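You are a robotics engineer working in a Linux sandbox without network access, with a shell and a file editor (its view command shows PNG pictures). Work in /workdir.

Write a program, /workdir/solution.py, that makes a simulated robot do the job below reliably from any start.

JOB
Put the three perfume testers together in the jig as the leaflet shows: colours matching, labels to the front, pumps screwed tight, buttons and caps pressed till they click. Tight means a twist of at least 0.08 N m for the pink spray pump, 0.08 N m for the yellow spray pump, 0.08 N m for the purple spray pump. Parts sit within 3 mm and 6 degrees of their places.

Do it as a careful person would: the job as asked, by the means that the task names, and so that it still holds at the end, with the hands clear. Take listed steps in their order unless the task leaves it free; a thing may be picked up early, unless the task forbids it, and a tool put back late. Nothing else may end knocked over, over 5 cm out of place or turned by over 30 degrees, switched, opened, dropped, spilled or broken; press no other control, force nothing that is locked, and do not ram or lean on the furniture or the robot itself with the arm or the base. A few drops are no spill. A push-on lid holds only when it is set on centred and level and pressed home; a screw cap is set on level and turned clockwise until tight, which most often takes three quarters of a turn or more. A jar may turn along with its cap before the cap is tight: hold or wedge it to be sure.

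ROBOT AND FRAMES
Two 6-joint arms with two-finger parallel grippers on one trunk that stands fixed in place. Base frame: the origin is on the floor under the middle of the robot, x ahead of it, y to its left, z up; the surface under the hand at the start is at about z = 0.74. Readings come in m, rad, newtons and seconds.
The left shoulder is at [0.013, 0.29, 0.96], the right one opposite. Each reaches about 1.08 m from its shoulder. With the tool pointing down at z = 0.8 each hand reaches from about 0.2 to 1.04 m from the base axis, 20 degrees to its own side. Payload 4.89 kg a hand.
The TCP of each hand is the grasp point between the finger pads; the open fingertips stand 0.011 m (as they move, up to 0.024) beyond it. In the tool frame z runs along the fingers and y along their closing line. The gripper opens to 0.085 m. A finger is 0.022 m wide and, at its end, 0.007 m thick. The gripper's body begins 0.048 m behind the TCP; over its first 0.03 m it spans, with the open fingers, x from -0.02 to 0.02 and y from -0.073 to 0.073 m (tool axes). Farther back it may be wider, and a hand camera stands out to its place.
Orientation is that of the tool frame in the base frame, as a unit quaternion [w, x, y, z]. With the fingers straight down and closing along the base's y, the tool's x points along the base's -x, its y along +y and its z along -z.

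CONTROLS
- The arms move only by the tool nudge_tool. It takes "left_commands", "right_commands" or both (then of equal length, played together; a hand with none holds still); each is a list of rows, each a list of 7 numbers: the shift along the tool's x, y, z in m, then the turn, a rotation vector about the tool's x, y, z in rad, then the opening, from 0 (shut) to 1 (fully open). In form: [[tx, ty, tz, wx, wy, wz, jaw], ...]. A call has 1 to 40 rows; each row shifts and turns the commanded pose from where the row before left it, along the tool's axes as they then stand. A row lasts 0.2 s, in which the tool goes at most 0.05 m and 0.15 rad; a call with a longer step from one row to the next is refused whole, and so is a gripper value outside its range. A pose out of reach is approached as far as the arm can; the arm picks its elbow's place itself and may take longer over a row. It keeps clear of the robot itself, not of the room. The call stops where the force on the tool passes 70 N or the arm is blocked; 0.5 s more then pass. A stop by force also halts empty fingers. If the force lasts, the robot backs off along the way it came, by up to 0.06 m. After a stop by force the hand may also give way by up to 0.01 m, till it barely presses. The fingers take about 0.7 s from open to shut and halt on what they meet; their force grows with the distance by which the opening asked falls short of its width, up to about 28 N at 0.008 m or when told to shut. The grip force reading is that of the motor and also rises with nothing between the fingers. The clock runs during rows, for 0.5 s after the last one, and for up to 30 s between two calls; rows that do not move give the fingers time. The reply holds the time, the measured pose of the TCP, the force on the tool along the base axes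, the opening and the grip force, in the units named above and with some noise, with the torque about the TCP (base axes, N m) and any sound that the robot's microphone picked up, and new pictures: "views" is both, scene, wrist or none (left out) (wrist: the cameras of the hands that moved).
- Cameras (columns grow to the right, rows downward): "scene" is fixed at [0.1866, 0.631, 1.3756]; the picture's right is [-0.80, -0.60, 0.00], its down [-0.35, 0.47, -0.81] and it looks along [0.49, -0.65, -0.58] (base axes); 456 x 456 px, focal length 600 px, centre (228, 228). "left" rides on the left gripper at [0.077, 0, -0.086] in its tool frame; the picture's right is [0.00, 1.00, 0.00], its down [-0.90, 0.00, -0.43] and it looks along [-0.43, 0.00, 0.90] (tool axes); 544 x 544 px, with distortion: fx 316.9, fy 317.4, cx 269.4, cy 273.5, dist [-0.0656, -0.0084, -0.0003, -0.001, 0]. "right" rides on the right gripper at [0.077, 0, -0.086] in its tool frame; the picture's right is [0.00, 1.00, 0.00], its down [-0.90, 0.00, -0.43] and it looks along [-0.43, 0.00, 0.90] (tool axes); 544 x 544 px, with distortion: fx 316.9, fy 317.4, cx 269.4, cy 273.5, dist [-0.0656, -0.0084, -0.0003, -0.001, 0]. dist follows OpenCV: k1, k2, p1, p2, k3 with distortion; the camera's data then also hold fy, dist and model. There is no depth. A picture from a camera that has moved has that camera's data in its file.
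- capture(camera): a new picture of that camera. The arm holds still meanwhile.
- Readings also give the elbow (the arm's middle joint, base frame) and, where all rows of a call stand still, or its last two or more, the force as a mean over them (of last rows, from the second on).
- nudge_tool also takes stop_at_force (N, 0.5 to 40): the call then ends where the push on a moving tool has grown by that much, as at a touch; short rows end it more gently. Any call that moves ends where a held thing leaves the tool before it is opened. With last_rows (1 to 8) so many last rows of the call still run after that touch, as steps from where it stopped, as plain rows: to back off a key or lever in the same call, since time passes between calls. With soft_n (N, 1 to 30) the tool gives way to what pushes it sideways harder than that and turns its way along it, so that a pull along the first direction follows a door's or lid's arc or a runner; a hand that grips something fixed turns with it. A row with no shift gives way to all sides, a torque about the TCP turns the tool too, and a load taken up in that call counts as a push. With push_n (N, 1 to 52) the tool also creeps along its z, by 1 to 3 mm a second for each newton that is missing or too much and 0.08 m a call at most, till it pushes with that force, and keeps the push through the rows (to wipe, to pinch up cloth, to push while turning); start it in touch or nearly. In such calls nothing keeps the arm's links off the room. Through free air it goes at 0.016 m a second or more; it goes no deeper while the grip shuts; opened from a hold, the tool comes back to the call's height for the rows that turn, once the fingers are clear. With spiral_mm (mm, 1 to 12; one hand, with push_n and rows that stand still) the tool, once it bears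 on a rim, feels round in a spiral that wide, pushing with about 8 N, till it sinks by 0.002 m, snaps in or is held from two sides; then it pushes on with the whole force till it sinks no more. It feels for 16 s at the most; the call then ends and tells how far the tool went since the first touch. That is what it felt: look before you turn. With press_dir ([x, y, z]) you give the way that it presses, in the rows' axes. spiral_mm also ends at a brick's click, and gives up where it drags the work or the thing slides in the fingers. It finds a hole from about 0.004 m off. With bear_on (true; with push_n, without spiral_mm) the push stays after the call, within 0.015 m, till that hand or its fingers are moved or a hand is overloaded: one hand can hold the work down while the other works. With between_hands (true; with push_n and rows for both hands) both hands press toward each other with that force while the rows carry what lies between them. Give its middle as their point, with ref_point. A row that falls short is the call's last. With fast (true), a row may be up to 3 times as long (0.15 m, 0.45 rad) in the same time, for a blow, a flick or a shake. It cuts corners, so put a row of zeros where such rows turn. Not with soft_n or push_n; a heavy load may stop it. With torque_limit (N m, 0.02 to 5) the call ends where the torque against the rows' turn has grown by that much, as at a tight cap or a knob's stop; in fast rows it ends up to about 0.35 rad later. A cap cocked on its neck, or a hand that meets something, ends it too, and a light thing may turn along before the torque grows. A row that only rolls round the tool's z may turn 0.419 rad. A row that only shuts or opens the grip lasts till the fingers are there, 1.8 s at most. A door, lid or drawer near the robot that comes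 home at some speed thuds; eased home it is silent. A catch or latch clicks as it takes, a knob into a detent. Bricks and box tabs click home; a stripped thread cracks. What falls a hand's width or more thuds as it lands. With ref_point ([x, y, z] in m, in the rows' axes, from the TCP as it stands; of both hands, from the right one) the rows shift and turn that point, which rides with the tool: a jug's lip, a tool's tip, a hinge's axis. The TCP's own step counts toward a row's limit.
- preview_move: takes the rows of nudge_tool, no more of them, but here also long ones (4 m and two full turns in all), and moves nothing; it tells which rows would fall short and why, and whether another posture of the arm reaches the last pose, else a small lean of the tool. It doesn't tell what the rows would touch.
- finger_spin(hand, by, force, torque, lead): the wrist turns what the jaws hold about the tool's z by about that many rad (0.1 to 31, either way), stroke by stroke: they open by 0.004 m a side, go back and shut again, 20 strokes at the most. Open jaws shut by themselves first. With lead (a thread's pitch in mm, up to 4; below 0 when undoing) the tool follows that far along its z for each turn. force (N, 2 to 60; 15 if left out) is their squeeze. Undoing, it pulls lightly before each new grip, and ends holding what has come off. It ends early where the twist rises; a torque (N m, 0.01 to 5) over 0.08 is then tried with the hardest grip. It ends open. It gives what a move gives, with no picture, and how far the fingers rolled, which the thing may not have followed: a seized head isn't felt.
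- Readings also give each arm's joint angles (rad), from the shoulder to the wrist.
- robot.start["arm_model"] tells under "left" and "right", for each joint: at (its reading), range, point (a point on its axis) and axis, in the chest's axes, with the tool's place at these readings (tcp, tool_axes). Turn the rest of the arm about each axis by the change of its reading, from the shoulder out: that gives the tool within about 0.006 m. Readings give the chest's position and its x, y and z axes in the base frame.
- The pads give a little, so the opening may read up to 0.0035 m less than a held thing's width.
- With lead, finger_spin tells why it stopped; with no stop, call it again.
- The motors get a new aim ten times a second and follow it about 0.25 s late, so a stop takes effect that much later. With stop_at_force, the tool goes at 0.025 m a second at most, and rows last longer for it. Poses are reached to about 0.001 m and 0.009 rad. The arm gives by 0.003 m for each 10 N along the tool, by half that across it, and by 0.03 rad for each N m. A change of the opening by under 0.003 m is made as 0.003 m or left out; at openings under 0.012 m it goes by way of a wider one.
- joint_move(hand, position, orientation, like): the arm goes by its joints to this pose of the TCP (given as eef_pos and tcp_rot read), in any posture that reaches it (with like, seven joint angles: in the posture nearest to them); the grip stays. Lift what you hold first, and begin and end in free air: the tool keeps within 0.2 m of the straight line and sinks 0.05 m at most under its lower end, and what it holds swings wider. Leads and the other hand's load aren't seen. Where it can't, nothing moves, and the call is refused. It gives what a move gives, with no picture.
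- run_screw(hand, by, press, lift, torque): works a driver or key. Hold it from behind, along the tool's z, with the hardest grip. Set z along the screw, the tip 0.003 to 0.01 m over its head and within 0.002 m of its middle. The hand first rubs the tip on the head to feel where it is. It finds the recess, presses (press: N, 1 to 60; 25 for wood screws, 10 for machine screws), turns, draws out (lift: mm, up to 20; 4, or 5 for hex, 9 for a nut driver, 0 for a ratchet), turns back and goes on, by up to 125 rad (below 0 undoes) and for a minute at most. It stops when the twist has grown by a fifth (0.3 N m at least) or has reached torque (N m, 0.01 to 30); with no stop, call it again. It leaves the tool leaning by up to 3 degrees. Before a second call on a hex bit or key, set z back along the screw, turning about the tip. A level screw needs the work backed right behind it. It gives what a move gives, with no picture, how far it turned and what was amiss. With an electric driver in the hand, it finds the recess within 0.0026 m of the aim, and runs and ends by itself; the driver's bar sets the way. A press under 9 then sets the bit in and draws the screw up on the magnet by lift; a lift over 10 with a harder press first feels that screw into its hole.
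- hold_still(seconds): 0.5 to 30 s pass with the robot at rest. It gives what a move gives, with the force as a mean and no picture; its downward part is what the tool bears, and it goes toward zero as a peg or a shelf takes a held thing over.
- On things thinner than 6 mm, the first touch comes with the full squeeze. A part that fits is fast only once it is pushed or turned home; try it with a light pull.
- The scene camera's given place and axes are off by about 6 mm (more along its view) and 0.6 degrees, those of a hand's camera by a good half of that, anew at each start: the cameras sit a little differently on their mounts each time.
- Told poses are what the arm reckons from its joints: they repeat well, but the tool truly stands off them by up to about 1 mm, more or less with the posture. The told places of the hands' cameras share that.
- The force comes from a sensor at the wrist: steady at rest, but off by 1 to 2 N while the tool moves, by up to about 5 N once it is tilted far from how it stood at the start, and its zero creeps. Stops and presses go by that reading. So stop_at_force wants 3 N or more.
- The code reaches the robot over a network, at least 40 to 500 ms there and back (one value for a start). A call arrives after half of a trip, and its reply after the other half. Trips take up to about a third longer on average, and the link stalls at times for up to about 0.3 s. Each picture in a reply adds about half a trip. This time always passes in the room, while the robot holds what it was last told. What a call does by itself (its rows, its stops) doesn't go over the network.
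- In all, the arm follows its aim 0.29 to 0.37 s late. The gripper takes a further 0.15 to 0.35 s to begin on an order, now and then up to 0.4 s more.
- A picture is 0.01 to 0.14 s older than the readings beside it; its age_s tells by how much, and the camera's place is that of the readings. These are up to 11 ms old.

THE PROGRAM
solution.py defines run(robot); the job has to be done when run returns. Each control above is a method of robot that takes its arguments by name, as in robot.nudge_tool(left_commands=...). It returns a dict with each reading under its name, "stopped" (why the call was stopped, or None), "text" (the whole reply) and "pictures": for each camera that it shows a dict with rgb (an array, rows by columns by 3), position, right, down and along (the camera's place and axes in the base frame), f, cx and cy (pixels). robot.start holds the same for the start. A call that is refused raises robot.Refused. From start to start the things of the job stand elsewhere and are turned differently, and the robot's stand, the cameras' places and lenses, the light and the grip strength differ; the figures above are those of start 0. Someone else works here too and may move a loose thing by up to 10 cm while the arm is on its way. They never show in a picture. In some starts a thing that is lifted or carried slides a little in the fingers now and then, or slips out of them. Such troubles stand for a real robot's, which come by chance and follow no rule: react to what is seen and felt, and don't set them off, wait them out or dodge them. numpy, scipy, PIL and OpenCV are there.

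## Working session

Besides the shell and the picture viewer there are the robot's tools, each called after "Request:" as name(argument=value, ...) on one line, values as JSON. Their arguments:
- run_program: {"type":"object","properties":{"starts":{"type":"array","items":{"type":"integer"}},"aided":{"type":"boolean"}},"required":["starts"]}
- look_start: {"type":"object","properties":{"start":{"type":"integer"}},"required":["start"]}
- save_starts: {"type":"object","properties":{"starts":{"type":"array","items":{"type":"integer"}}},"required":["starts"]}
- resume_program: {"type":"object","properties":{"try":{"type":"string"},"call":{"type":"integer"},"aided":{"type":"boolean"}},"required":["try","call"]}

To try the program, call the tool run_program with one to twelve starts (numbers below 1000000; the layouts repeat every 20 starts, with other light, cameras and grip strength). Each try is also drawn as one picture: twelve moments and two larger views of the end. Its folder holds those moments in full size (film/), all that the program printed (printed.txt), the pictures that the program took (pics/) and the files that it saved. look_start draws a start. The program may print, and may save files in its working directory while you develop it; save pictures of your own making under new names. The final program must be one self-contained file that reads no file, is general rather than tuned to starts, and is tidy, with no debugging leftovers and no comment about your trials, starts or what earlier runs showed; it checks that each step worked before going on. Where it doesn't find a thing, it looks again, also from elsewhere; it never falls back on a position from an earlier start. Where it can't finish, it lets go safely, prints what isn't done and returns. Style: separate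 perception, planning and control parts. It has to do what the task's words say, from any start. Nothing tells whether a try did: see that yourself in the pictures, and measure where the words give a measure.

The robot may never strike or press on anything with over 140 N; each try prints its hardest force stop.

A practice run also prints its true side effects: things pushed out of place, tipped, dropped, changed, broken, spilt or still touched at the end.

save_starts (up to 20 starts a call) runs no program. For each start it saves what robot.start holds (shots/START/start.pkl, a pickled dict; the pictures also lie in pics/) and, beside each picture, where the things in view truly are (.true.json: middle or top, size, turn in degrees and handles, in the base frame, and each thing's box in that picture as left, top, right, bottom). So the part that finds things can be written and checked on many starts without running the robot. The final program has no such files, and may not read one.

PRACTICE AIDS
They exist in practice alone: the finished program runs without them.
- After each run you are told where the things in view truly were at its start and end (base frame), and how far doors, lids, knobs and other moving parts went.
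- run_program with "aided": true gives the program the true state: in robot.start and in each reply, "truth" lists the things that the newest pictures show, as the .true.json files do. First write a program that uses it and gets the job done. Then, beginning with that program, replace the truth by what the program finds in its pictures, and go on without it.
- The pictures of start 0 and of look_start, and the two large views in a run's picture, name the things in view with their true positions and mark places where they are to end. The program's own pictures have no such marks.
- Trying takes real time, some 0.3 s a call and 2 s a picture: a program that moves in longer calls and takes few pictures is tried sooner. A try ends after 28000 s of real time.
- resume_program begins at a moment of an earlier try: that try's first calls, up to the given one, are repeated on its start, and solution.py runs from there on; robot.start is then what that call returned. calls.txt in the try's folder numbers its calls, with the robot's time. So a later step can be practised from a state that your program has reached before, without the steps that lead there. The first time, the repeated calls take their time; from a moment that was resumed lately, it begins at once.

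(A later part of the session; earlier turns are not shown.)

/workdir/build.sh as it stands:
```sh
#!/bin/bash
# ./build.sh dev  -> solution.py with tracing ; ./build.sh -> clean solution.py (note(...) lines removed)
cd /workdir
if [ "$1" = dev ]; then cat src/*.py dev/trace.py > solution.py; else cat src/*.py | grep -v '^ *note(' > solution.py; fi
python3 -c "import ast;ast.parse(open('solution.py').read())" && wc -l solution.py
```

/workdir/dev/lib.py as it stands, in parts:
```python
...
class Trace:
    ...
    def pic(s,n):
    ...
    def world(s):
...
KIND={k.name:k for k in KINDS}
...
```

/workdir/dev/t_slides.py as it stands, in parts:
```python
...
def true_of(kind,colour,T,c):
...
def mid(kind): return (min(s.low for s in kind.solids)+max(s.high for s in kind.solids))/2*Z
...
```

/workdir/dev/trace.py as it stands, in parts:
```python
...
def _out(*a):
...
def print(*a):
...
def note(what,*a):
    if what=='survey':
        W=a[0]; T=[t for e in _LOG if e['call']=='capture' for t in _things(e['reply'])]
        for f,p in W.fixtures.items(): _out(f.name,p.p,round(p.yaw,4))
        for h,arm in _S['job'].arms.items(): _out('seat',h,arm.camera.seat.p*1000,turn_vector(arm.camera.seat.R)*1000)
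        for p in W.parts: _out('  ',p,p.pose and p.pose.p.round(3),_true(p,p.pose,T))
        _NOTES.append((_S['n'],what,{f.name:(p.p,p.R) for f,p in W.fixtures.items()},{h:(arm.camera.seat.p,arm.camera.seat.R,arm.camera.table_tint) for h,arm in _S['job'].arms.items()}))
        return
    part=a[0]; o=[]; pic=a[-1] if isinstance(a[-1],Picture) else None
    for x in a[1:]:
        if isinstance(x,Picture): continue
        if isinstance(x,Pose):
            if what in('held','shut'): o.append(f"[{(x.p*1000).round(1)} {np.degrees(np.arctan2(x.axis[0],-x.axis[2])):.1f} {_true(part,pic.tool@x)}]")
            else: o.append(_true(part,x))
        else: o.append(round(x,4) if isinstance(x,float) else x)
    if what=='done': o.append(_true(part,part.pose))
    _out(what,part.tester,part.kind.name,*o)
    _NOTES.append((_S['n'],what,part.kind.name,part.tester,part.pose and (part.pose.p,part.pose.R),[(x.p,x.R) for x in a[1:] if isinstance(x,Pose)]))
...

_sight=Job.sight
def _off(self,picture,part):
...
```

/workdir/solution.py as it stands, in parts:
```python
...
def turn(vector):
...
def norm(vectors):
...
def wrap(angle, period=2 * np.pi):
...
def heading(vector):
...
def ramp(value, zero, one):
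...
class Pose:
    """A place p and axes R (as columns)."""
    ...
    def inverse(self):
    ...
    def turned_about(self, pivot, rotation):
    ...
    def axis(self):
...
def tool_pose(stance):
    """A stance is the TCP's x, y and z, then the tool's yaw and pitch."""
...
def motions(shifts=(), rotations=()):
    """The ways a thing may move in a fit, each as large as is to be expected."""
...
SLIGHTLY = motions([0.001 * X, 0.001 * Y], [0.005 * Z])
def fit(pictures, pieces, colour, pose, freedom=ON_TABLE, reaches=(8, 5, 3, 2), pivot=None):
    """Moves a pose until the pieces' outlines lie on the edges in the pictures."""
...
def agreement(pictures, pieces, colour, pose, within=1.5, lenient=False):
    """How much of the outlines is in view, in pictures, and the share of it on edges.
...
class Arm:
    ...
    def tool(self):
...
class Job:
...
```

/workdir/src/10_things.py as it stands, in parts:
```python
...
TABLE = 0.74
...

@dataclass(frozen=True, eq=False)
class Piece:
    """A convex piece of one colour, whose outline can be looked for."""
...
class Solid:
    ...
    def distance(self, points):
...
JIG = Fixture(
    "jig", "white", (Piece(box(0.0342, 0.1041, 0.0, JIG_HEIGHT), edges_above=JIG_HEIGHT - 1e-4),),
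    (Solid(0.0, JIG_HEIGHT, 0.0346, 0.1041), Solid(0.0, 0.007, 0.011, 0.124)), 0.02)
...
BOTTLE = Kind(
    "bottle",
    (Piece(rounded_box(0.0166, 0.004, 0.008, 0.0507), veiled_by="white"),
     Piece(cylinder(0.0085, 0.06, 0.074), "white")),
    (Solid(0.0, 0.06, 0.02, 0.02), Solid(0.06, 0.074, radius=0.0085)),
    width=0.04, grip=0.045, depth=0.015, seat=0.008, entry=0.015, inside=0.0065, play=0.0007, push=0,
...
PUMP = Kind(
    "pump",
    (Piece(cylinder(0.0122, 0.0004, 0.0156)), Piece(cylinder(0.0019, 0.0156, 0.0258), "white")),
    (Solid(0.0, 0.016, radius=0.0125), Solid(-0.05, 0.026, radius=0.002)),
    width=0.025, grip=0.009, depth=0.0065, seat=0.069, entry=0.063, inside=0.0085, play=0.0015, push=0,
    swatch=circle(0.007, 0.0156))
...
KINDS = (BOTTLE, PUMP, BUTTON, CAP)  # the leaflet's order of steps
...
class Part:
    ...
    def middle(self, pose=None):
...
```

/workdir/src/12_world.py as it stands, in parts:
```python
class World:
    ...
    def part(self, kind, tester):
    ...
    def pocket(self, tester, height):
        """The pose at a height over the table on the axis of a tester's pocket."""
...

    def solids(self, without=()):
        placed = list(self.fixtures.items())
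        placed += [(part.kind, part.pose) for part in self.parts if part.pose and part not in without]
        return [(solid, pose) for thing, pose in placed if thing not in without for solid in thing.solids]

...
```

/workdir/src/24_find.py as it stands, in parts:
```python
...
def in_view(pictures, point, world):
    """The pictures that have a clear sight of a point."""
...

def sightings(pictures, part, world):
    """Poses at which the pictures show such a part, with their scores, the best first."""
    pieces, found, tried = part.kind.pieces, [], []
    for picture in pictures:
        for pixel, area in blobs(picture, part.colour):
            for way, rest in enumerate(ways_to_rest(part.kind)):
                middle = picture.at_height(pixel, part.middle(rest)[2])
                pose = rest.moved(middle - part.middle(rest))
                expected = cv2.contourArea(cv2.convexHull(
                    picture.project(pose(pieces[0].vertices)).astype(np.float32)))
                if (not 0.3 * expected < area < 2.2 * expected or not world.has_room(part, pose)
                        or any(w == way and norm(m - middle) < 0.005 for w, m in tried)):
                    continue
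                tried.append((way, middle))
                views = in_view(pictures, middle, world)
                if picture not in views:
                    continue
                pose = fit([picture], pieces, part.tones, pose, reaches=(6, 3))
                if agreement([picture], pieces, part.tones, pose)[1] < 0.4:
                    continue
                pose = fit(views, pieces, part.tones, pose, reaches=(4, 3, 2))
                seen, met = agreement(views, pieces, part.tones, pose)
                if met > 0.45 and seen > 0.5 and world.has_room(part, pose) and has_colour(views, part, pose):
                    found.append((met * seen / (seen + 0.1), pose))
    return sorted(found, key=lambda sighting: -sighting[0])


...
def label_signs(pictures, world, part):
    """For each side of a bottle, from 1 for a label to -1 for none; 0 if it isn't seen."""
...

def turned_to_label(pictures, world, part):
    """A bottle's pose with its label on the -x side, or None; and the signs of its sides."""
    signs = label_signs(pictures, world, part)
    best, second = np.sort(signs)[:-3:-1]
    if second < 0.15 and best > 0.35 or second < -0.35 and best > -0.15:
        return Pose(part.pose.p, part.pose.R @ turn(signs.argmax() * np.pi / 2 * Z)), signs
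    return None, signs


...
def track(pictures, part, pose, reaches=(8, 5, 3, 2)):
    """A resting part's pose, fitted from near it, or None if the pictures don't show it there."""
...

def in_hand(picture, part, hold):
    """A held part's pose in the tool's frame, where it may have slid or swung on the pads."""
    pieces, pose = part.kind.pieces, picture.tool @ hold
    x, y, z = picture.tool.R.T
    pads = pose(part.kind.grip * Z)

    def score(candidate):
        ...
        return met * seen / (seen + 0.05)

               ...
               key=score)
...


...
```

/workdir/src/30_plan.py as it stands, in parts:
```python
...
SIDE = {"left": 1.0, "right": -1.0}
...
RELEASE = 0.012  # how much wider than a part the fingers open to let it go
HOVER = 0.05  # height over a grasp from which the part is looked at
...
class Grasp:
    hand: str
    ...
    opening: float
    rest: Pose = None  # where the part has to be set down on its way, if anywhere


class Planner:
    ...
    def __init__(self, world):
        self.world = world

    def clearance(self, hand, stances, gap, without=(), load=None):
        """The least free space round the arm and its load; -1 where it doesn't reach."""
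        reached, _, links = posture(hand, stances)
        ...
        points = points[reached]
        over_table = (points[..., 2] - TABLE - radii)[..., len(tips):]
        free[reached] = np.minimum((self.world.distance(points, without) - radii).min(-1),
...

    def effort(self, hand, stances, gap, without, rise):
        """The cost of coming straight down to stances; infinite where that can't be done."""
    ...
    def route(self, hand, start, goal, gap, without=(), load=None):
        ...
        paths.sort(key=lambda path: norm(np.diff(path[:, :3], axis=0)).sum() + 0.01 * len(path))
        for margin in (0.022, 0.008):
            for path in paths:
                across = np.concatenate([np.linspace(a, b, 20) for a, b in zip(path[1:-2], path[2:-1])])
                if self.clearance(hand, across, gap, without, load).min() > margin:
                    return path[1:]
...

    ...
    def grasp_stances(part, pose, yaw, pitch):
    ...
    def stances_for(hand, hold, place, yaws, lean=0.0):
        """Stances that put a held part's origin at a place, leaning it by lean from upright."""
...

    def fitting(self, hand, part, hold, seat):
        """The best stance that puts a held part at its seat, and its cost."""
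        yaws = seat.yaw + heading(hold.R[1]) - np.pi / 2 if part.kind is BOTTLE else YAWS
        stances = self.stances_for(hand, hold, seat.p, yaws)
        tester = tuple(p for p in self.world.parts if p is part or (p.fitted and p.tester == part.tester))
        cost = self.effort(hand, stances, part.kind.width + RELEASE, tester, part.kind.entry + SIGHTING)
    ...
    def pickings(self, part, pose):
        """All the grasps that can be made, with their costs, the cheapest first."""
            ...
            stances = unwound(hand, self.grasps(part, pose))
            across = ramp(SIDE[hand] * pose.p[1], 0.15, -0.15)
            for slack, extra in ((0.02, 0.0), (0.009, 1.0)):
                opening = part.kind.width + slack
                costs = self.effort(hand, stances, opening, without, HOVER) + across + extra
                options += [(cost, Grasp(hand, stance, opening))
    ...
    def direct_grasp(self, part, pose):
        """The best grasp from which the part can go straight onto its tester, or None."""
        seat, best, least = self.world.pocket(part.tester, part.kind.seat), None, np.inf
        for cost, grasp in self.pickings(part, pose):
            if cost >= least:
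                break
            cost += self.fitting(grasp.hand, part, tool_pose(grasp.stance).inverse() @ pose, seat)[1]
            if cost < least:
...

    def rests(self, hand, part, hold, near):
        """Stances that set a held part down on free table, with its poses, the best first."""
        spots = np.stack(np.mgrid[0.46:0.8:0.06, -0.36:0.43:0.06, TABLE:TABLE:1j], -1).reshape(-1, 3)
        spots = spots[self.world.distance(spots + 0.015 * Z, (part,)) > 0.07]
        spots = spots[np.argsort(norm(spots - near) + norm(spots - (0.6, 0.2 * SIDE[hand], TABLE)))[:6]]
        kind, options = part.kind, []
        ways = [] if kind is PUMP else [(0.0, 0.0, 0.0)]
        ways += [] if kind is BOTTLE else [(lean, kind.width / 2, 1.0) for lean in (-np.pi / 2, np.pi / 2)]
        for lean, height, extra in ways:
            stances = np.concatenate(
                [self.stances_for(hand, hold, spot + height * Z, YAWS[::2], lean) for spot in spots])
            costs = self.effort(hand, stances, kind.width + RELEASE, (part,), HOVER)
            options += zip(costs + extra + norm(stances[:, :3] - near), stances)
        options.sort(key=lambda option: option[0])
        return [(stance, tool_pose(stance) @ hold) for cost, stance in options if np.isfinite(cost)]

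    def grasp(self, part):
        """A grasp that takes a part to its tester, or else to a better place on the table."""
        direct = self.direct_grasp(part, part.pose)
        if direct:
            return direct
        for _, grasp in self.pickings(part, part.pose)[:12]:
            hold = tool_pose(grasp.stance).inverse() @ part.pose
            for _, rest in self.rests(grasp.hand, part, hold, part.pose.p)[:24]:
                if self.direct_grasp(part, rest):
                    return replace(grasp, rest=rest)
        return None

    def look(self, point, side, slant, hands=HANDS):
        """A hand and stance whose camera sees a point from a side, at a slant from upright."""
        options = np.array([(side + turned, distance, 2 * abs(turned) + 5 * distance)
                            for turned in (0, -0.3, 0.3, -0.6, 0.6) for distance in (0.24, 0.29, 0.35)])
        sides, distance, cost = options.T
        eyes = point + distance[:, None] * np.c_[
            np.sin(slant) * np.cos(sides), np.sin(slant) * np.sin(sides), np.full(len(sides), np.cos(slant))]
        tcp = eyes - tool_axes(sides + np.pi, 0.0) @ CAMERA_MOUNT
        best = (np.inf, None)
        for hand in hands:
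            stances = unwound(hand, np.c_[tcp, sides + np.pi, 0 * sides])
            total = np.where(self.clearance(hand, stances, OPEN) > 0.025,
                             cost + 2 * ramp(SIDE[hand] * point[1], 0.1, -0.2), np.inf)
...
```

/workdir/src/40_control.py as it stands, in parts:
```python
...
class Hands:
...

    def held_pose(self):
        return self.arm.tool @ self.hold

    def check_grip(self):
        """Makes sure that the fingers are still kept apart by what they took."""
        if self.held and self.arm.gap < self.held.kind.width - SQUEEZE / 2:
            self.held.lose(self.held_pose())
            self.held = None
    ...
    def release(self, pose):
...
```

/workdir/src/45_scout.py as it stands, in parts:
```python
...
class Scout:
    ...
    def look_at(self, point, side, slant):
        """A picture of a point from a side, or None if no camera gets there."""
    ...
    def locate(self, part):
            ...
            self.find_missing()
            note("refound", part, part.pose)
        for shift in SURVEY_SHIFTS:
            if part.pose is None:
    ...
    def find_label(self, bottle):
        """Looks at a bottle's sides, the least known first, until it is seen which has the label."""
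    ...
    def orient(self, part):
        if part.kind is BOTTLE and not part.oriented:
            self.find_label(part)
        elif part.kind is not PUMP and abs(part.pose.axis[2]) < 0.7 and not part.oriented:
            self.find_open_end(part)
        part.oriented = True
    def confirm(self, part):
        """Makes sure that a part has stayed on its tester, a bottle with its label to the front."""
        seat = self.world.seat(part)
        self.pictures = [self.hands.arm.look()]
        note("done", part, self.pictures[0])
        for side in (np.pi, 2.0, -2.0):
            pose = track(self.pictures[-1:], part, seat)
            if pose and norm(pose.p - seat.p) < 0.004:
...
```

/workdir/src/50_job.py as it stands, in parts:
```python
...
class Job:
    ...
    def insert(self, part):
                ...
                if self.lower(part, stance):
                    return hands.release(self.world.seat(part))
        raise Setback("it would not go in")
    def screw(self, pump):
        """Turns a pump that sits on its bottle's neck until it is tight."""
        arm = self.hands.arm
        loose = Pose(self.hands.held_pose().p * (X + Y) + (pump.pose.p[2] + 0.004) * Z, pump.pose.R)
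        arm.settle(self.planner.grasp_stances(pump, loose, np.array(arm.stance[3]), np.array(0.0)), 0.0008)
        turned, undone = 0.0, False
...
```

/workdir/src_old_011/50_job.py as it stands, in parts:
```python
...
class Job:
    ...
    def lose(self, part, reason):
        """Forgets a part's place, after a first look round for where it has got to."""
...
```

```bash
cd /workdir; python3 - <<'E'
def sub(path,old,new,count=1):
    s=open(path).read(); assert s.count(old)>=1,(path,old); open(path,'w').write(s.replace(old,new,count))
sub('src/12_world.py','''    def solids(self, without=()):''','''    def seat(self, part):
        return self.pocket(part.tester, part.kind.seat)

    def solids(self, without=()):''')

p='src/24_find.py'
s=open(p).read(); s=s[:s.index('def in_hand')]
s+='''def moved_to(pictures, part, world):
    """The new pose of a loose part that the pictures show away from its place, or None."""
    views = in_view(pictures, part.middle(), world)
    if views and track(views, part, part.pose):
        return None
    pose = find_part(pictures, part, world)
    return pose if pose and 0.01 < norm(part.middle(pose) - part.middle()) < 0.13 else None


def in_hand(picture, part, hold):
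    """A held part's pose in the tool's frame, and whether it has slid or swung on the pads."""
    pieces, pose = part.kind.pieces, picture.tool @ hold
    x, y, z = picture.tool.R.T
    pads = pose(part.kind.grip * Z)

    def score(candidate):
        seen, met = agreement([picture], pieces, part.tones, candidate, within=1.5, lenient=True)
        return met * seen / (seen + 0.05)

    steady = fit([picture], pieces, part.tones, pose, motions([0.001 * y], [0.01 * pose.axis]), (3, 2))
    sliding = motions([0.0015 * x, 0.001 * y, 0.004 * z], [0.1 * y])
    starts = [steady.moved(shift * z) for shift in (0.0, -0.004, 0.004)]
    starts += [steady.turned_about(pads, swing * y) for swing in (-0.3, -0.15, 0.15, 0.3)]
    moved = max((fit([picture], pieces, part.tones, start, sliding, (6, 3, 2), pads) for start in starts),
                key=score)
    far = norm(moved(part.kind.grip * Z) - pads) > 0.002 or norm(moved.axis - pose.axis) > 0.07
    slid = far and score(moved) > score(steady) + 0.2
    return picture.tool.inverse() @ (moved if slid else steady), slid


def seat_seen(picture, part, world):
    """Where a part has to go, going by what it is to sit on, as this picture shows that."""
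    seat = world.seat(part)
    if part.kind is BOTTLE:
        jig = world.fixtures[JIG]
        seen = fit([picture], JIG.pieces, JIG.colour, jig, SLIGHTLY, (5, 3, 2)) @ jig.inverse() @ seat
    else:
        base = world.part(KINDS[KINDS.index(part.kind) - 1], part.tester)
        seen = track([picture], base, base.pose, (5, 3, 2))
    if seen is None or norm((seen.p - seat.p)[:2]) > 0.004:
        return seat
    shift, sight = (seen.p - seat.p) * (X + Y), seen.p - picture.eye.p
    slant = sight * (X + Y) / norm(sight)
    return seat.moved(shift - 0.7 * (shift @ slant) * slant)  # a slanting view tells little of distance


'''
open(p,'w').write(s)
sub(p,'''def turned_to_label(pictures, world, part):
    """A bottle's pose with its label on the -x side, or None; and the signs of its sides."""
    signs = label_signs(pictures, world, part)
''','''def turned_to_label(pose, signs):
    """A bottle's pose with its label on the -x side, or None if the signs leave doubt."""
''')
sub(p,'''        return Pose(part.pose.p, part.pose.R @ turn(signs.argmax() * np.pi / 2 * Z)), signs
    return None, signs''','''        return Pose(pose.p, pose.R @ turn(signs.argmax() * np.pi / 2 * Z))
    return None''')
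sub(p,'''def sightings(pictures, part, world):
    """Poses at which the pictures show such a part, with their scores, the best first."""''','''def find_part(pictures, part, world):
    """The pose at which the pictures best show such a part lying loose, or None."""''')
sub(p,'''    return sorted(found, key=lambda sighting: -sighting[0])''','''    return max(found, key=lambda sighting: sighting[0])[1] if found else None''')

p='src/30_plan.py'
sub(p,'''YAWS = ''','''CARRY = 0.073  # height over the table that clears a loose part wherever it stands
YAWS = ''')
sub(p,'''@dataclass
class Grasp:''','''def taps(kind, count, phase):
    """Errors of aim to try, the least first: rows of ahead, aside and turn."""
    k = np.arange(count)
    radius, angle = 0.8 * kind.play * np.sqrt(k + np.sign(k)), phase + 2.4 * (k - 1)
    return np.c_[1.25 * radius * np.cos(angle), 0.8 * radius * np.sin(angle),
                 0.015 * np.sin(1.7 * k) * ramp(k, 2, 8)]


@dataclass
class Grasp:''')
sub(p,'''        self.world = world

    def clearance(self, hand, stances, gap, without=(), load=None):''','''        self.world = world
        self.tried = []  # parts with grasps of them; another attempt is better made another way

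    def clearance(self, hand, stances, gap, without=(), load=None, floor=0.0):''')
sub(p,"points[..., 2] - TABLE - radii)","points[..., 2] - TABLE - floor - radii)")
sub(p,'''        for margin in (0.022, 0.008):''','''        for margin, floor in ((0.022, CARRY), (0.022, 0.0), (0.008, 0.0)):''')
sub(p,"without, load).min() > margin","without, load, floor).min() > margin")
sub(p,'''    def fitting(self, hand, part, hold, seat):
        """The best stance that puts a held part at its seat, and its cost."""
        yaws = seat.yaw + heading(hold.R[1]) - np.pi / 2 if part.kind is BOTTLE else YAWS
        stances = self.stances_for(hand, hold, seat.p, yaws)
''','''    def seatings(self, hand, part, hold, seat, yaws):
        """Stances that put a held part at a seat; a bottle's label leaves only one."""
        if part.kind is BOTTLE:
            yaws = seat.yaw + heading(hold.R[1]) - np.pi / 2
        return self.stances_for(hand, hold, seat.p, yaws)

    def fitting(self, hand, part, hold):
        """The best stance that puts a held part on its tester, and its cost."""
        stances = self.seatings(hand, part, hold, self.world.seat(part), YAWS)
''')
sub(p,'''            across = ramp(SIDE[hand] * pose.p[1], 0.15, -0.15)
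''','''            dislike = ramp(SIDE[hand] * pose.p[1], 0.15, -0.15) + sum(
                0.7 * (norm(stances[:, 3:] - grasp.stance[3:]) < 0.4)
                for other, grasp in self.tried if other is part and grasp.hand == hand)
''')
sub(p,"HOVER) + across + extra","HOVER) + dislike + extra")
sub(p,"        seat, best, least = self.world.pocket(part.tester, part.kind.seat), None, np.inf\n","        best, least = None, np.inf\n")
sub(p,".inverse() @ pose, seat)[1]",".inverse() @ pose)[1]")
s=open(p).read(); a=s.index('    def rests(')
s=s[:a]+'''    def rests(self, hand, part, hold, near):
        """Stances that set a held part down on free table, with its poses, the best first."""
        kind, options = part.kind, []
        spots = np.stack(np.mgrid[0.46:0.8:0.06, -0.36:0.43:0.06, TABLE:TABLE:1j], -1).reshape(-1, 3)
        spots = spots[self.world.distance(spots + 0.015 * Z, (part,)) > 0.07]
        spots = spots[np.argsort(norm(spots - near) + norm(spots - (0.6, 0.2 * SIDE[hand], TABLE)))[:6]]
        ways = [] if kind is BOTTLE else [(spots + kind.width / 2 * Z, lean, 1.0)
                                          for lean in (-np.pi / 2, np.pi / 2)]
        if kind is not PUMP:
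            ways.append((spots, 0.0, 0.0))
        elif part.pose.axis[2] > 0.7:
            ways.append(([part.pose.p], 0.0, 0.0))  # a pump stands only in its hole in the block
        for places, lean, extra in ways:
            stances = np.concatenate(
                [self.stances_for(hand, hold, place, YAWS[::2], lean) for place in places])
            costs = self.effort(hand, stances, kind.width + RELEASE, (part,), HOVER)
            options += zip(costs + extra + norm(stances[:, :3] - near), stances)
        options.sort(key=lambda option: option[0])
        return [(stance, tool_pose(stance) @ hold) for cost, stance in options if np.isfinite(cost)]

    def way_station(self, hand, part, hold, near):
        """A stance that sets a held part down where it can be taken straight to its tester."""
        for stance, rest in self.rests(hand, part, hold, near)[:24]:
            if self.direct_grasp(part, rest):
                return stance
        return None

    def grasp(self, part):
        """A grasp that takes a part to its tester, or else to a better place on the table."""
        direct = self.direct_grasp(part, part.pose)
        if direct:
            return direct
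        for _, grasp in self.pickings(part, part.pose)[:12]:
            hold = tool_pose(grasp.stance).inverse() @ part.pose
            if self.way_station(grasp.hand, part, hold, part.pose.p) is not None:
                return replace(grasp, direct=False)
        return None

    def adjusted(self, grasp, part):
        """The stance of the same grasp, on the part as it has now been seen."""
        yaw = grasp.stance[3]
        if abs(part.pose.axis[2]) < 0.7:
            yaw += wrap(heading(part.pose.axis) - yaw, np.pi)
        elif part.kind is BOTTLE:
            yaw += wrap(part.pose.yaw - yaw, np.pi / 2)
        return self.grasp_stances(part, part.pose, yaw, grasp.stance[4])

'''+s[s.index('    def look(self, point'):]
s=s.replace("    rest: Pose = None  # where the part has to be set down on its way, if anywhere\n","    direct: bool = True  # the part needn't be set down on its way\n")
open(p,'w').write(s.rstrip('\n')+'\n\n\n')
p='/workdir/dev/trace.py'
s=open(p).read(); s=s[:s.index('_sight=Job.sight')]
s=s.replace("_S['job'].arms","_S['job'].hands.arms").replace("what in('held','shut')","what in('held','shut','was')")
s=s.replace("    _out(what,part.tester,part.kind.name,*o)","    if what!='was': _out(what,part.tester,part.kind.name,*o)")
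open(p,'w').write(s)
E
./build.sh dev; python3 -m pyflakes solution.py 2>&1 | head -5; sed -n 60,125p src/10_things.py
```

```text
1648 solution.py
python3.13: No module named pyflakes
    "leaflet", "white",
    (Piece(np.array([[x, y, z] for x, z in ((-0.0965, 0), (0, 0.265)) for y in (-0.21, 0.21)])),),
    (Solid(0.0, 0.265, 0.0965, 0.21, 0.005, taper=0.0965 / 0.265),), 0.0)


@dataclass(frozen=True, eq=False)
class Kind:
    """A kind of part. Its z axis is its own; a bottle's label is on its -x face."""
    name: str
    pieces: tuple
    solids: tuple
    width: float
    grip: float  # where on its axis the pads take it
    depth: float  # how far below that the pads end
    seat: float  # height of its origin over the table in the finished tester
    entry: float  # how far above its seat it first meets the tester
    inside: float  # it can come this near to its seat only by going in
    play: float  # how far off the axis it still goes in
    push: float  # the force, in newtons, that makes it click, if it does
    swatch: np.ndarray  # points at which it shows its colour truly

    @property
    def lowest(self):
        return min(solid.low for solid in self.solids)


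BOTTLE = Kind(
    "bottle",
    (Piece(rounded_box(0.0166, 0.004, 0.008, 0.0507), veiled_by="white"),
     Piece(cylinder(0.0085, 0.06, 0.074), "white")),
    (Solid(0.0, 0.06, 0.02, 0.02), Solid(0.06, 0.074, radius=0.0085)),
    width=0.04, grip=0.045, depth=0.015, seat=0.008, entry=0.015, inside=0.0065, play=0.0007, push=0,
    swatch=cylinder(0.014, 0.02, 0.048))
PUMP = Kind(
    "pump",
    (Piece(cylinder(0.0122, 0.0004, 0.0156)), Piece(cylinder(0.0019, 0.0156, 0.0258), "white")),
    (Solid(0.0, 0.016, radius=0.0125), Solid(-0.05, 0.026, radius=0.002)),
    width=0.025, grip=0.009, depth=0.0065, seat=0.069, entry=0.063, inside=0.0085, play=0.0015, push=0,
    swatch=circle(0.007, 0.0156))
BUTTON = Kind(
    "button", (Piece(cylinder(0.0074, 0.0002, 0.0133)),), (Solid(0.0, 0.014, radius=0.0075),),
    width=0.015, grip=0.008, depth=0.0055, seat=0.089, entry=0.006, inside=0.004, play=0.001, push=10,
    swatch=circle(0.004, 0.012))
CAP = Kind(
    "cap", (Piece(np.r_[cylinder(0.0165, 0.0007, 0.04), circle(0.015, 0.0413)]),),
    (Solid(0.0, 0.041, radius=0.0165),),
    width=0.033, grip=0.026, depth=0.012, seat=0.069, entry=0.034, inside=0.009, play=0.0008, push=16,
    swatch=cylinder(0.01, 0.01, 0.035))
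KINDS = (BOTTLE, PUMP, BUTTON, CAP)  # the leaflet's order of steps


@dataclass(eq=False)
class Part:
    kind: Kind
    tester: str  # the colour of the tester that it goes into
    pose: Pose = None  # where it rests, or was picked up; None while it is not found
    lost_at: np.ndarray = None  # where it last was, if it has gone astray
    oriented: bool = False  # its label, or which end is open, has been seen
    fitted: bool = False

    def __str__(self):
        return f"{self.kind.name} of the {self.tester} tester"

    @property
    def colour(self):
        return "white" if self.kind is BUTTON else self.tester
```

```bash
cd /workdir; cat > dev/ed.py <<'E'
def sub(path,old,new,count=1):
    path='/workdir/'+path
    s=open(path).read(); assert s.count(old)>=1,(path,old); open(path,'w').write(s.replace(old,new,count))
E
python3 - <<'E'
exec(open('dev/ed.py').read())
sub('src/50_job.py',"return hands.release(self.world.seat(part))","return hands.release(seat)")
sub('src/50_job.py','''        arm = self.hands.arm
        loose = Pose(self.hands.held_pose().p * (X + Y) + (pump.pose.p[2] + 0.004) * Z, pump.pose.R)
''','''        arm, loose = self.hands.arm, pump.pose.moved(0.004 * Z)
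''')
sub('src/40_control.py','''    def held_pose(self):
        return self.arm.tool @ self.hold

''','')
sub('src/40_control.py',"self.held.lose(self.held_pose())","self.held.lose(self.arm.tool @ self.hold)")
sub('src/45_scout.py','''            self.find_label(part)
            if abs(wrap(part.pose.yaw - seat.yaw)) > 0.1:
                raise''','''            self.look_at(part.middle(), seat.yaw + np.pi, 0.75)
            note("front", part, label_signs(self.pictures[-1:], self.world, part))
            if label_signs(self.pictures[-1:], self.world, part)[0] < 0:
                part.oriented = False
                raise''')
sub('src/24_find.py','''    if views and track(views, part, part.pose):
        return None''','''    if not views or track(views, part, part.pose):
        return None''')
sub('src/45_scout.py','''            note("refound", part, part.pose)
''','''            seat = self.world.seat(part)
            if part.pose is None and norm((part.lost_at - seat.p)[:2]) < 0.03:
                part.pose = track(self.pictures, part, seat)
            note("refound", part, part.pose)
''')
E
./build.sh dev
cat > dev/t_moves.py <<'E'
exec(open('dev/lib.py').read())
from t_slides import true_of, mid
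import time
cnt=0; untr=0; t0=time.time()
for run in sys.argv[1:]:
    T=Trace(run); W=T.world()
    sv=[T.pic(n) for n in T.shots[:8]]
    for p in W.parts: p.pose=find_part(sv,p,W)
    for n in T.notes:
        if n[1] not in('hover','done'): continue
        part=W.part(KIND[n[2]],n[3])
        if n[1]=='done': part.pose=W.seat(part); part.fitted=True; continue
        if n[5]: part.pose=Pose(*n[5][0])
        P=T.pic(n[0]); cnt+=1
        for q in W.parts:
            if q.pose and not q.fitted and q is not part:
                v=in_view([P],q.middle(),W)
                if v and not track(v,q,q.pose): untr+=1
                m=moved_to([P],q,W)
                if m:
                    t=true_of(q.kind,q.colour,P.truth,m(mid(q.kind)))
                    print(run,n[0],part,'|',q,q.pose.p,'->',m.p,t and t['centre'])
print(cnt,untr,time.time()-t0)
E
python3 dev/t_moves.py $(cd runs; ls -d 011_*)
```

```text
1649 solution.py
261 0 45.904016733169556
```

Request:
run_program(starts=[1,2,4,5,13,14,15,16,17,18,19,0], aided=true)

```text
start 1: the program ran to its end; ended at 756 s after 383 calls; force stops 0; side effects: none; picture: runs/012_start1/film.png
truly, at the start (base frame, m): rose tester bottle middle [0.772, 0.191, 0.777], turned -173.0 degrees; mimosa tester bottle middle [0.688, 0.429, 0.777], turned 136.0 degrees; violet tester bottle middle [0.747, 0.359, 0.777], turned -13.0 degrees; pink spray pump middle [0.786, -0.311, 0.79], turned -80.0 degrees; spray button middle [0.576, -0.152, 0.747], turned -160.0 degrees; pink tester cap middle [0.637, 0.232, 0.76], turned -87.0 degrees; yellow spray pump middle [0.797, -0.368, 0.79], turned -80.0 degrees; spray button middle [0.59, -0.328, 0.747], turned -99.0 degrees; yellow tester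 cap middle [0.7, 0.271, 0.756], turned -111.0 degrees; purple spray pump middle [0.776, -0.254, 0.79], turned -80.0 degrees; spray button middle [0.663, -0.288, 0.747], turned -156.0 degrees; purple tester cap middle [0.812, 0.012, 0.756], turned 2.0 degrees; pump block middle [0.786, -0.311, 0.771], turned -80.0 degrees
truly, at the end (base frame, m): rose tester bottle middle [0.7, 0.02, 0.785], turned -89.0 degrees; mimosa tester bottle middle [0.7, -0.05, 0.785], turned -90.0 degrees; violet tester bottle middle [0.7, -0.12, 0.785], turned -90.0 degrees; pink spray pump middle [0.7, 0.02, 0.797], turned -50.0 degrees; pink tester cap middle [0.7, 0.02, 0.83], turned -96.0 degrees; yellow tester cap middle [0.7, -0.05, 0.83], turned 179.0 degrees; purple tester cap middle [0.7, -0.12, 0.83], turned 168.0 degrees
All three testers are together.

start 2: the program ran to its end; ended at 648 s after 325 calls; force stops 0; side effects: none; picture: runs/012_start2/film.png
truly, at the start (base frame, m): rose tester bottle middle [0.921, 0.251, 0.777], turned -60.0 degrees; mimosa tester bottle middle [0.755, 0.185, 0.777], turned 18.0 degrees; violet tester bottle middle [0.731, 0.015, 0.777], turned 111.0 degrees; pink spray pump middle [0.795, -0.275, 0.79], turned -85.0 degrees; spray button middle [0.611, -0.161, 0.747], turned 176.0 degrees; pink tester cap middle [0.563, 0.288, 0.76], turned -78.0 degrees; yellow spray pump middle [0.8, -0.332, 0.79], turned -85.0 degrees; spray button middle [0.731, -0.158, 0.747], turned 20.0 degrees; yellow tester cap middle [0.719, 0.367, 0.76], turned -73.0 degrees; purple spray pump middle [0.79, -0.217, 0.79], turned -85.0 degrees; spray button middle [0.724, -0.284, 0.747], turned -77.0 degrees; purple tester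 cap middle [0.671, 0.164, 0.76], turned -82.0 degrees; pump block middle [0.795, -0.275, 0.771], turned -85.0 degrees
truly, at the end (base frame, m): rose tester bottle middle [0.65, 0.07, 0.785], turned -89.0 degrees; mimosa tester bottle middle [0.65, 0.0, 0.785], turned -89.0 degrees; violet tester bottle middle [0.65, -0.07, 0.785], turned -89.0 degrees; pink tester cap middle [0.65, 0.07, 0.83], turned -90.0 degrees; yellow tester cap middle [0.65, 0.0, 0.83], turned -103.0 degrees; purple tester cap middle [0.65, -0.07, 0.83], turned -126.0 degrees
bottle of the purple tester: it is not where it was
All three testers are together.

start 4: the program ran to its end; ended at 719 s after 335 calls; force stops 0; side effects: none; picture: runs/012_start4/film.png
truly, at the start (base frame, m): rose tester bottle middle [0.664, 0.174, 0.777], turned 41.0 degrees; mimosa tester bottle middle [0.914, -0.034, 0.777], turned -24.0 degrees; violet tester bottle middle [0.654, -0.054, 0.777], turned 67.0 degrees; pink spray pump middle [0.871, -0.274, 0.79], turned -85.0 degrees; spray button middle [0.645, -0.133, 0.747], turned -94.0 degrees; pink tester cap middle [0.779, 0.253, 0.76], turned -90.0 degrees; yellow spray pump middle [0.876, -0.331, 0.79], turned -85.0 degrees; spray button middle [0.73, -0.22, 0.747], turned -118.0 degrees; yellow tester cap middle [0.63, 0.313, 0.76], turned -111.0 degrees; purple spray pump middle [0.866, -0.216, 0.79], turned -85.0 degrees; spray button middle [0.746, -0.325, 0.747], turned -102.0 degrees; purple tester cap middle [0.854, 0.226, 0.76], turned -120.0 degrees; pump block middle [0.871, -0.274, 0.771], turned -85.0 degrees; leaflet middle [1.077, 0.096, 0.873], turned -87.0 degrees
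truly, at the end (base frame, m): rose tester bottle middle [0.75, 0.07, 0.785], turned -89.0 degrees; mimosa tester bottle middle [0.75, 0.0, 0.785], turned -90.0 degrees; violet tester bottle middle [0.75, -0.07, 0.785], turned -89.0 degrees; pink tester cap middle [0.75, 0.07, 0.83], turned -96.0 degrees; yellow tester cap middle [0.75, 0.0, 0.83], turned -153.0 degrees; purple tester cap middle [0.75, -0.07, 0.83], turned -144.0 degrees
bottle of the pink tester: stopped in row 6 (left hand): the held thing left the tool; the commanded pose is now the measured one
  it slipped from the fingers
cap of the yellow tester: it is not where it was
All three testers are together.

start 5: the program ran to its end; ended at 706 s after 372 calls; force stops 0; side effects: none; picture: runs/012_start5/film.png
truly, at the start (base frame, m): rose tester bottle middle [0.825, 0.074, 0.777], turned -7.0 degrees; mimosa tester bottle middle [0.939, 0.351, 0.777], turned 25.0 degrees; violet tester bottle middle [0.579, 0.204, 0.777], turned 1.0 degrees; pink spray pump middle [0.798, -0.1, 0.79], turned -84.0 degrees; spray button middle [0.636, -0.027, 0.747], turned -93.0 degrees; pink tester cap middle [0.765, 0.239, 0.76], turned -58.0 degrees; yellow spray pump middle [0.804, -0.158, 0.79], turned -84.0 degrees; spray button middle [0.67, -0.198, 0.747], turned -103.0 degrees; yellow tester cap middle [0.584, 0.282, 0.756], turned -141.0 degrees; purple spray pump middle [0.793, -0.042, 0.79], turned -84.0 degrees; spray button middle [0.592, -0.192, 0.747], turned -104.0 degrees; purple tester cap middle [0.685, 0.272, 0.756], turned -160.0 degrees; pump block middle [0.798, -0.1, 0.771], turned -84.0 degrees
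truly, at the end (base frame, m): rose tester bottle middle [0.7, 0.121, 0.785], turned -90.0 degrees; mimosa tester bottle middle [0.7, 0.05, 0.785], turned -89.0 degrees; violet tester bottle middle [0.7, -0.02, 0.785], turned -90.0 degrees; pink tester cap middle [0.7, 0.121, 0.83], turned -71.0 degrees; yellow tester cap middle [0.7, 0.05, 0.83], turned -180.0 degrees; purple tester cap middle [0.7, -0.02, 0.83], turned -179.0 degrees
bottle of the yellow tester: its label was not seen
All three testers are together.

start 13: the program ran to its end; ended at 957 s after 419 calls; force stops 0; side effects: tester cap0 is still touched; picture: runs/012_start13/film.png
truly, at the start (base frame, m): rose tester bottle middle [0.716, 0.242, 0.777], turned 77.0 degrees; mimosa tester bottle middle [0.781, 0.076, 0.777], turned 101.0 degrees; violet tester bottle middle [0.817, 0.18, 0.777], turned 122.0 degrees; pink spray pump middle [0.773, -0.19, 0.79], turned -105.0 degrees; spray button middle [0.555, -0.056, 0.747], turned -105.0 degrees; pink tester cap middle [0.545, 0.357, 0.756], turned 2.0 degrees; yellow spray pump middle [0.758, -0.246, 0.79], turned -105.0 degrees; spray button middle [0.563, -0.091, 0.747], turned -78.0 degrees; yellow tester cap middle [0.73, 0.346, 0.76], turned -90.0 degrees; purple spray pump middle [0.788, -0.134, 0.79], turned -105.0 degrees; spray button middle [0.634, -0.15, 0.747], turned -58.0 degrees; purple tester cap middle [0.52, 0.147, 0.756], turned -42.0 degrees; pump block middle [0.773, -0.19, 0.771], turned -105.0 degrees
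truly, at the end (base frame, m): rose tester bottle middle [0.65, 0.17, 0.785], turned -89.0 degrees; mimosa tester bottle middle [0.65, 0.1, 0.785], turned -89.0 degrees; violet tester bottle middle [0.65, 0.03, 0.785], turned -89.0 degrees; pink spray pump middle [0.65, 0.17, 0.797], turned -63.0 degrees; spray button middle [0.65, 0.03, 0.836], turned -105.0 degrees; pink tester cap middle [0.556, 0.327, 0.82], turned -20.0 degrees; yellow spray pump middle [0.65, 0.1, 0.797], turned -73.0 degrees; spray button middle [0.65, 0.1, 0.836], turned -136.0 degrees; yellow tester cap middle [0.73, 0.346, 0.76], turned -90.0 degrees; purple spray pump middle [0.65, 0.03, 0.797], turned -88.0 degrees; spray button middle [0.65, 0.17, 0.836], turned -38.0 degrees; purple tester cap middle [0.52, 0.147, 0.756], turned -42.0 degrees
bottle of the yellow tester: stopped in row 6 (left hand): the held thing left the tool; the commanded pose is now the measured one
  it slipped from the fingers
bottle of the yellow tester: it would not go in
cap of the pink tester: the right arm fell short
  the right arm fell short
Stopping: the right arm fell short
The hand is not parked: the right arm fell short
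Not done: cap of the pink tester, cap of the yellow tester, cap of the purple tester

start 14: the program ran to its end; ended at 773 s after 362 calls; force stops 0; side effects: none; picture: runs/012_start14/film.png
truly, at the start (base frame, m): rose tester bottle middle [0.481, 0.163, 0.777], turned 32.0 degrees; mimosa tester bottle middle [0.619, 0.5, 0.777], turned 66.0 degrees; violet tester bottle middle [0.848, 0.392, 0.777], turned 145.0 degrees; pink spray pump middle [0.699, -0.152, 0.79], turned -90.0 degrees; spray button middle [0.516, -0.164, 0.747], turned 91.0 degrees; pink tester cap middle [0.658, 0.216, 0.756], turned -88.0 degrees; yellow spray pump middle [0.699, -0.21, 0.79], turned -90.0 degrees; spray button middle [0.503, -0.123, 0.747], turned -59.0 degrees; yellow tester cap middle [0.555, 0.407, 0.756], turned 74.0 degrees; purple spray pump middle [0.699, -0.094, 0.79], turned -90.0 degrees; spray button middle [0.503, -0.225, 0.747], turned -101.0 degrees; purple tester cap middle [0.53, 0.272, 0.76], turned -123.0 degrees; pump block middle [0.699, -0.152, 0.771], turned -90.0 degrees; leaflet middle [0.889, -0.064, 0.873], turned -92.0 degrees
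truly, at the end (base frame, m): rose tester bottle middle [0.6, 0.12, 0.785], turned -90.0 degrees; mimosa tester bottle middle [0.6, 0.05, 0.785], turned -90.0 degrees; violet tester bottle middle [0.6, -0.02, 0.785], turned -89.0 degrees; pink tester cap middle [0.6, 0.12, 0.83], turned 166.0 degrees; yellow tester cap middle [0.6, 0.05, 0.83], turned 180.0 degrees; purple tester cap middle [0.6, -0.02, 0.83], turned -151.0 degrees
All three testers are together.

start 15: the program ran to its end; ended at 1160 s after 723 calls; force stops 0; side effects: none; picture: runs/012_start15/film.png
truly, at the start (base frame, m): rose tester bottle middle [0.679, 0.246, 0.777], turned -118.0 degrees; mimosa tester bottle middle [0.498, 0.139, 0.777], turned 56.0 degrees; violet tester bottle middle [0.472, 0.397, 0.777], turned -32.0 degrees; pink spray pump middle [0.703, -0.042, 0.79], turned -97.0 degrees; spray button middle [0.527, -0.146, 0.747], turned -52.0 degrees; pink tester cap middle [0.474, 0.273, 0.76], turned -71.0 degrees; yellow spray pump middle [0.695, -0.099, 0.79], turned -97.0 degrees; spray button middle [0.577, -0.141, 0.747], turned -78.0 degrees; yellow tester cap middle [0.587, 0.506, 0.756], turned 26.0 degrees; purple spray pump middle [0.711, 0.016, 0.79], turned -97.0 degrees; spray button middle [0.595, -0.096, 0.747], turned 42.0 degrees; purple tester cap middle [0.685, 0.324, 0.76], turned -86.0 degrees; pump block middle [0.703, -0.042, 0.771], turned -97.0 degrees
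truly, at the end (base frame, m): mimosa tester bottle middle [0.603, 0.099, 0.787], turned -90.0 degrees; violet tester bottle middle [0.6, 0.03, 0.785], turned -89.0 degrees; spray button middle [0.577, -0.141, 0.747], turned -78.0 degrees; spray button middle [0.461, 0.06, 0.747], turned -30.0 degrees
button of the yellow tester: stopped in row 5 (right hand): the held thing left the tool; the commanded pose is now the measured one
  it slipped from the fingers
button of the yellow tester: the fingers did not close on it
button of the yellow tester: it would not go in
button of the yellow tester: it would not go in
button of the yellow tester: it is not where it was
button of the yellow tester: it would not go in
button of the yellow tester: the fingers did not close on it
button of the yellow tester: the fingers did not close on it
Stopping: the button of the yellow tester could not be fitted
Not done: button of the yellow tester, button of the purple tester, cap of the pink tester, cap of the yellow tester, cap of the purple tester

start 16: the program ran to its end; ended at 659 s after 319 calls; force stops 0; side effects: none; picture: runs/012_start16/film.png
truly, at the start (base frame, m): rose tester bottle middle [0.827, 0.306, 0.777], turned 65.0 degrees; mimosa tester bottle middle [0.792, 0.129, 0.777], turned -95.0 degrees; violet tester bottle middle [0.708, 0.384, 0.777], turned -159.0 degrees; pink spray pump middle [0.747, -0.167, 0.79], turned -85.0 degrees; spray button middle [0.698, -0.035, 0.747], turned -8.0 degrees; pink tester cap middle [0.619, 0.353, 0.76], turned -88.0 degrees; yellow spray pump middle [0.752, -0.225, 0.79], turned -85.0 degrees; spray button middle [0.747, -0.017, 0.747], turned -84.0 degrees; yellow tester cap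 middle [0.516, 0.474, 0.756], turned 9.0 degrees; purple spray pump middle [0.742, -0.11, 0.79], turned -85.0 degrees; spray button middle [0.621, -0.222, 0.747], turned -68.0 degrees; purple tester cap middle [0.727, 0.293, 0.756], turned -34.0 degrees; pump block middle [0.747, -0.167, 0.771], turned -85.0 degrees
truly, at the end (base frame, m): rose tester bottle middle [0.65, 0.17, 0.785], turned -89.0 degrees; violet tester bottle middle [0.65, 0.03, 0.785], turned -90.0 degrees; yellow tester cap middle [0.498, 0.422, 0.757], turned 90.0 degrees; purple tester cap middle [0.727, 0.293, 0.756], turned -34.0 degrees
cap of the yellow tester: the right arm fell short
cap of the yellow tester: the right arm fell short
cap of the yellow tester: the right arm fell short
cap of the yellow tester: the right arm fell short
cap of the yellow tester: the right arm fell short
cap of the yellow tester: the right arm fell short
cap of the yellow tester: the right arm fell short
Stopping: the cap of the yellow tester could not be fitted
Not done: cap of the yellow tester, cap of the purple tester

start 17: the program ran to its end; ended at 715 s after 319 calls; force stops 0; side effects: none; picture: runs/012_start17/film.png
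truly, at the start (base frame, m): rose tester bottle middle [0.487, 0.212, 0.777], turned 148.0 degrees; mimosa tester bottle middle [0.742, 0.371, 0.777], turned -62.0 degrees; violet tester bottle middle [0.729, 0.115, 0.777], turned -104.0 degrees; pink spray pump middle [0.7, -0.134, 0.79], turned -120.0 degrees; spray button middle [0.455, -0.089, 0.747], turned -110.0 degrees; pink tester cap middle [0.662, 0.267, 0.76], turned -60.0 degrees; yellow spray pump middle [0.671, -0.184, 0.79], turned -120.0 degrees; spray button middle [0.568, -0.127, 0.747], turned 101.0 degrees; yellow tester cap middle [0.665, 0.381, 0.756], turned 64.0 degrees; purple spray pump middle [0.729, -0.083, 0.79], turned -120.0 degrees; spray button middle [0.502, -0.221, 0.747], turned -116.0 degrees; purple tester cap middle [0.604, 0.286, 0.76], turned -99.0 degrees; pump block middle [0.7, -0.134, 0.771], turned -120.0 degrees
truly, at the end (base frame, m): rose tester bottle middle [0.6, 0.12, 0.785], turned -91.0 degrees; mimosa tester bottle middle [0.6, 0.05, 0.785], turned -89.0 degrees; violet tester bottle middle [0.6, -0.02, 0.785], turned -90.0 degrees; pink tester cap middle [0.6, 0.12, 0.83], turned -78.0 degrees; yellow tester cap middle [0.6, 0.05, 0.83], turned 180.0 degrees; purple tester cap middle [0.6, -0.02, 0.83], turned -122.0 degrees
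All three testers are together.

start 18: the program ran to its end; ended at 658 s after 337 calls; force stops 0; side effects: none; picture: runs/012_start18/film.png
truly, at the start (base frame, m): rose tester bottle middle [0.667, 0.365, 0.777], turned 100.0 degrees; mimosa tester bottle middle [0.702, 0.059, 0.777], turned 176.0 degrees; violet tester bottle middle [0.713, 0.179, 0.777], turned 30.0 degrees; pink spray pump middle [0.681, -0.298, 0.79], turned -83.0 degrees; spray button middle [0.677, -0.145, 0.747], turned -55.0 degrees; pink tester cap middle [0.503, 0.142, 0.76], turned -72.0 degrees; yellow spray pump middle [0.688, -0.356, 0.79], turned -83.0 degrees; spray button middle [0.576, -0.263, 0.747], turned -69.0 degrees; yellow tester cap middle [0.458, 0.222, 0.76], turned -115.0 degrees; purple spray pump middle [0.674, -0.241, 0.79], turned -83.0 degrees; spray button middle [0.496, -0.299, 0.747], turned -96.0 degrees; purple tester cap middle [0.468, 0.082, 0.76], turned -97.0 degrees; pump block middle [0.681, -0.298, 0.771], turned -83.0 degrees; leaflet middle [0.89, -0.003, 0.873], turned -90.0 degrees
truly, at the end (base frame, m): rose tester bottle middle [0.6, 0.07, 0.785], turned -89.0 degrees; mimosa tester bottle middle [0.6, 0.001, 0.785], turned -90.0 degrees; violet tester bottle middle [0.6, -0.069, 0.785], turned -90.0 degrees; pink tester cap middle [0.6, 0.07, 0.83], turned -82.0 degrees; yellow tester cap middle [0.6, 0.001, 0.829], turned -139.0 degrees; purple tester cap middle [0.6, -0.069, 0.83], turned -102.0 degrees; pump block middle [0.681, -0.298, 0.771], turned -83.0 degrees
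All three testers are together.

start 19: the program ran to its end; ended at 926 s after 484 calls; force stops 0; side effects: none; picture: runs/012_start19/film.png
truly, at the start (base frame, m): rose tester bottle middle [0.417, 0.319, 0.777], turned 111.0 degrees; mimosa tester bottle middle [0.691, -0.103, 0.777], turned 173.0 degrees; violet tester bottle middle [0.78, 0.362, 0.777], turned -72.0 degrees; pink spray pump middle [0.71, -0.259, 0.79], turned -78.0 degrees; spray button middle [0.524, -0.094, 0.747], turned 84.0 degrees; pink tester cap middle [0.673, 0.292, 0.76], turned -119.0 degrees; yellow spray pump middle [0.722, -0.316, 0.79], turned -78.0 degrees; spray button middle [0.56, -0.145, 0.747], turned -109.0 degrees; yellow tester cap middle [0.487, 0.333, 0.756], turned -47.0 degrees; purple spray pump middle [0.698, -0.202, 0.79], turned -78.0 degrees; spray button middle [0.496, -0.249, 0.747], turned -45.0 degrees; purple tester cap middle [0.484, 0.19, 0.76], turned -95.0 degrees; pump block middle [0.71, -0.259, 0.771], turned -78.0 degrees; leaflet middle [0.883, 0.088, 0.873], turned -102.0 degrees
truly, at the end (base frame, m): rose tester bottle middle [0.336, 0.411, 0.76], turned 19.0 degrees; mimosa tester bottle middle [0.691, -0.103, 0.777], turned 173.0 degrees; violet tester bottle middle [0.78, 0.362, 0.777], turned -72.0 degrees; pink spray pump middle [0.71, -0.259, 0.79], turned -78.0 degrees; spray button middle [0.524, -0.094, 0.747], turned 84.0 degrees; pink tester cap middle [0.673, 0.292, 0.76], turned -119.0 degrees; yellow spray pump middle [0.722, -0.316, 0.79], turned -78.0 degrees; spray button middle [0.56, -0.145, 0.747], turned -109.0 degrees; yellow tester cap middle [0.487, 0.333, 0.756], turned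 -47.0 degrees; purple spray pump middle [0.698, -0.202, 0.79], turned -78.0 degrees; spray button middle [0.496, -0.249, 0.747], turned -45.0 degrees; purple tester cap middle [0.484, 0.19, 0.76], turned -95.0 degrees; pump block middle [0.71, -0.259, 0.771], turned -78.0 degrees
bottle of the pink tester: stopped in row 5 (left hand): the held thing left the tool; the commanded pose is now the measured one
  it slipped from the fingers
bottle of the pink tester: it was not found
bottle of the pink tester: it was not found
bottle of the pink tester: it was not found
bottle of the pink tester: it was not found
bottle of the pink tester: it was not found
bottle of the pink tester: it was not found
bottle of the pink tester: it was not found
Stopping: the bottle of the pink tester could not be fitted
Not done: bottle of the pink tester, bottle of the yellow tester, bottle of the purple tester, pump of the pink tester, pump of the yellow tester, pump of the purple tester, button of the pink tester, button of the yellow tester, button of the purple tester, cap of the pink tester, cap of the yellow tester, cap of the purple tester

start 0: the program ran to its end; ended at 630 s after 325 calls; force stops 0; side effects: none; picture: runs/012_start0/film.png
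truly, at the start (base frame, m): rose tester bottle middle [0.569, 0.193, 0.777], turned -105.0 degrees; mimosa tester bottle middle [0.794, 0.074, 0.777], turned -87.0 degrees; violet tester bottle middle [0.736, 0.217, 0.777], turned -156.0 degrees; pink spray pump middle [0.789, -0.273, 0.79], turned -82.0 degrees; spray button middle [0.538, -0.098, 0.747], turned -96.0 degrees; pink tester cap middle [0.573, 0.303, 0.76], turned -112.0 degrees; yellow spray pump middle [0.798, -0.331, 0.79], turned -82.0 degrees; spray button middle [0.674, -0.193, 0.747], turned -133.0 degrees; yellow tester cap middle [0.658, 0.367, 0.756], turned -44.0 degrees; purple spray pump middle [0.781, -0.216, 0.79], turned -82.0 degrees; spray button middle [0.513, -0.271, 0.747], turned -86.0 degrees; purple tester cap middle [0.643, 0.222, 0.756], turned -71.0 degrees; pump block middle [0.789, -0.273, 0.771], turned -82.0 degrees
truly, at the end (base frame, m): rose tester bottle middle [0.65, 0.07, 0.785], turned -89.0 degrees; mimosa tester bottle middle [0.65, 0.0, 0.785], turned -90.0 degrees; violet tester bottle middle [0.65, -0.07, 0.785], turned -90.0 degrees; pink tester cap middle [0.65, 0.07, 0.83], turned -128.0 degrees; yellow tester cap middle [0.65, 0.0, 0.83], turned -179.0 degrees; purple tester cap middle [0.65, -0.07, 0.83], turned 179.0 degrees
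All three testers are together.
```

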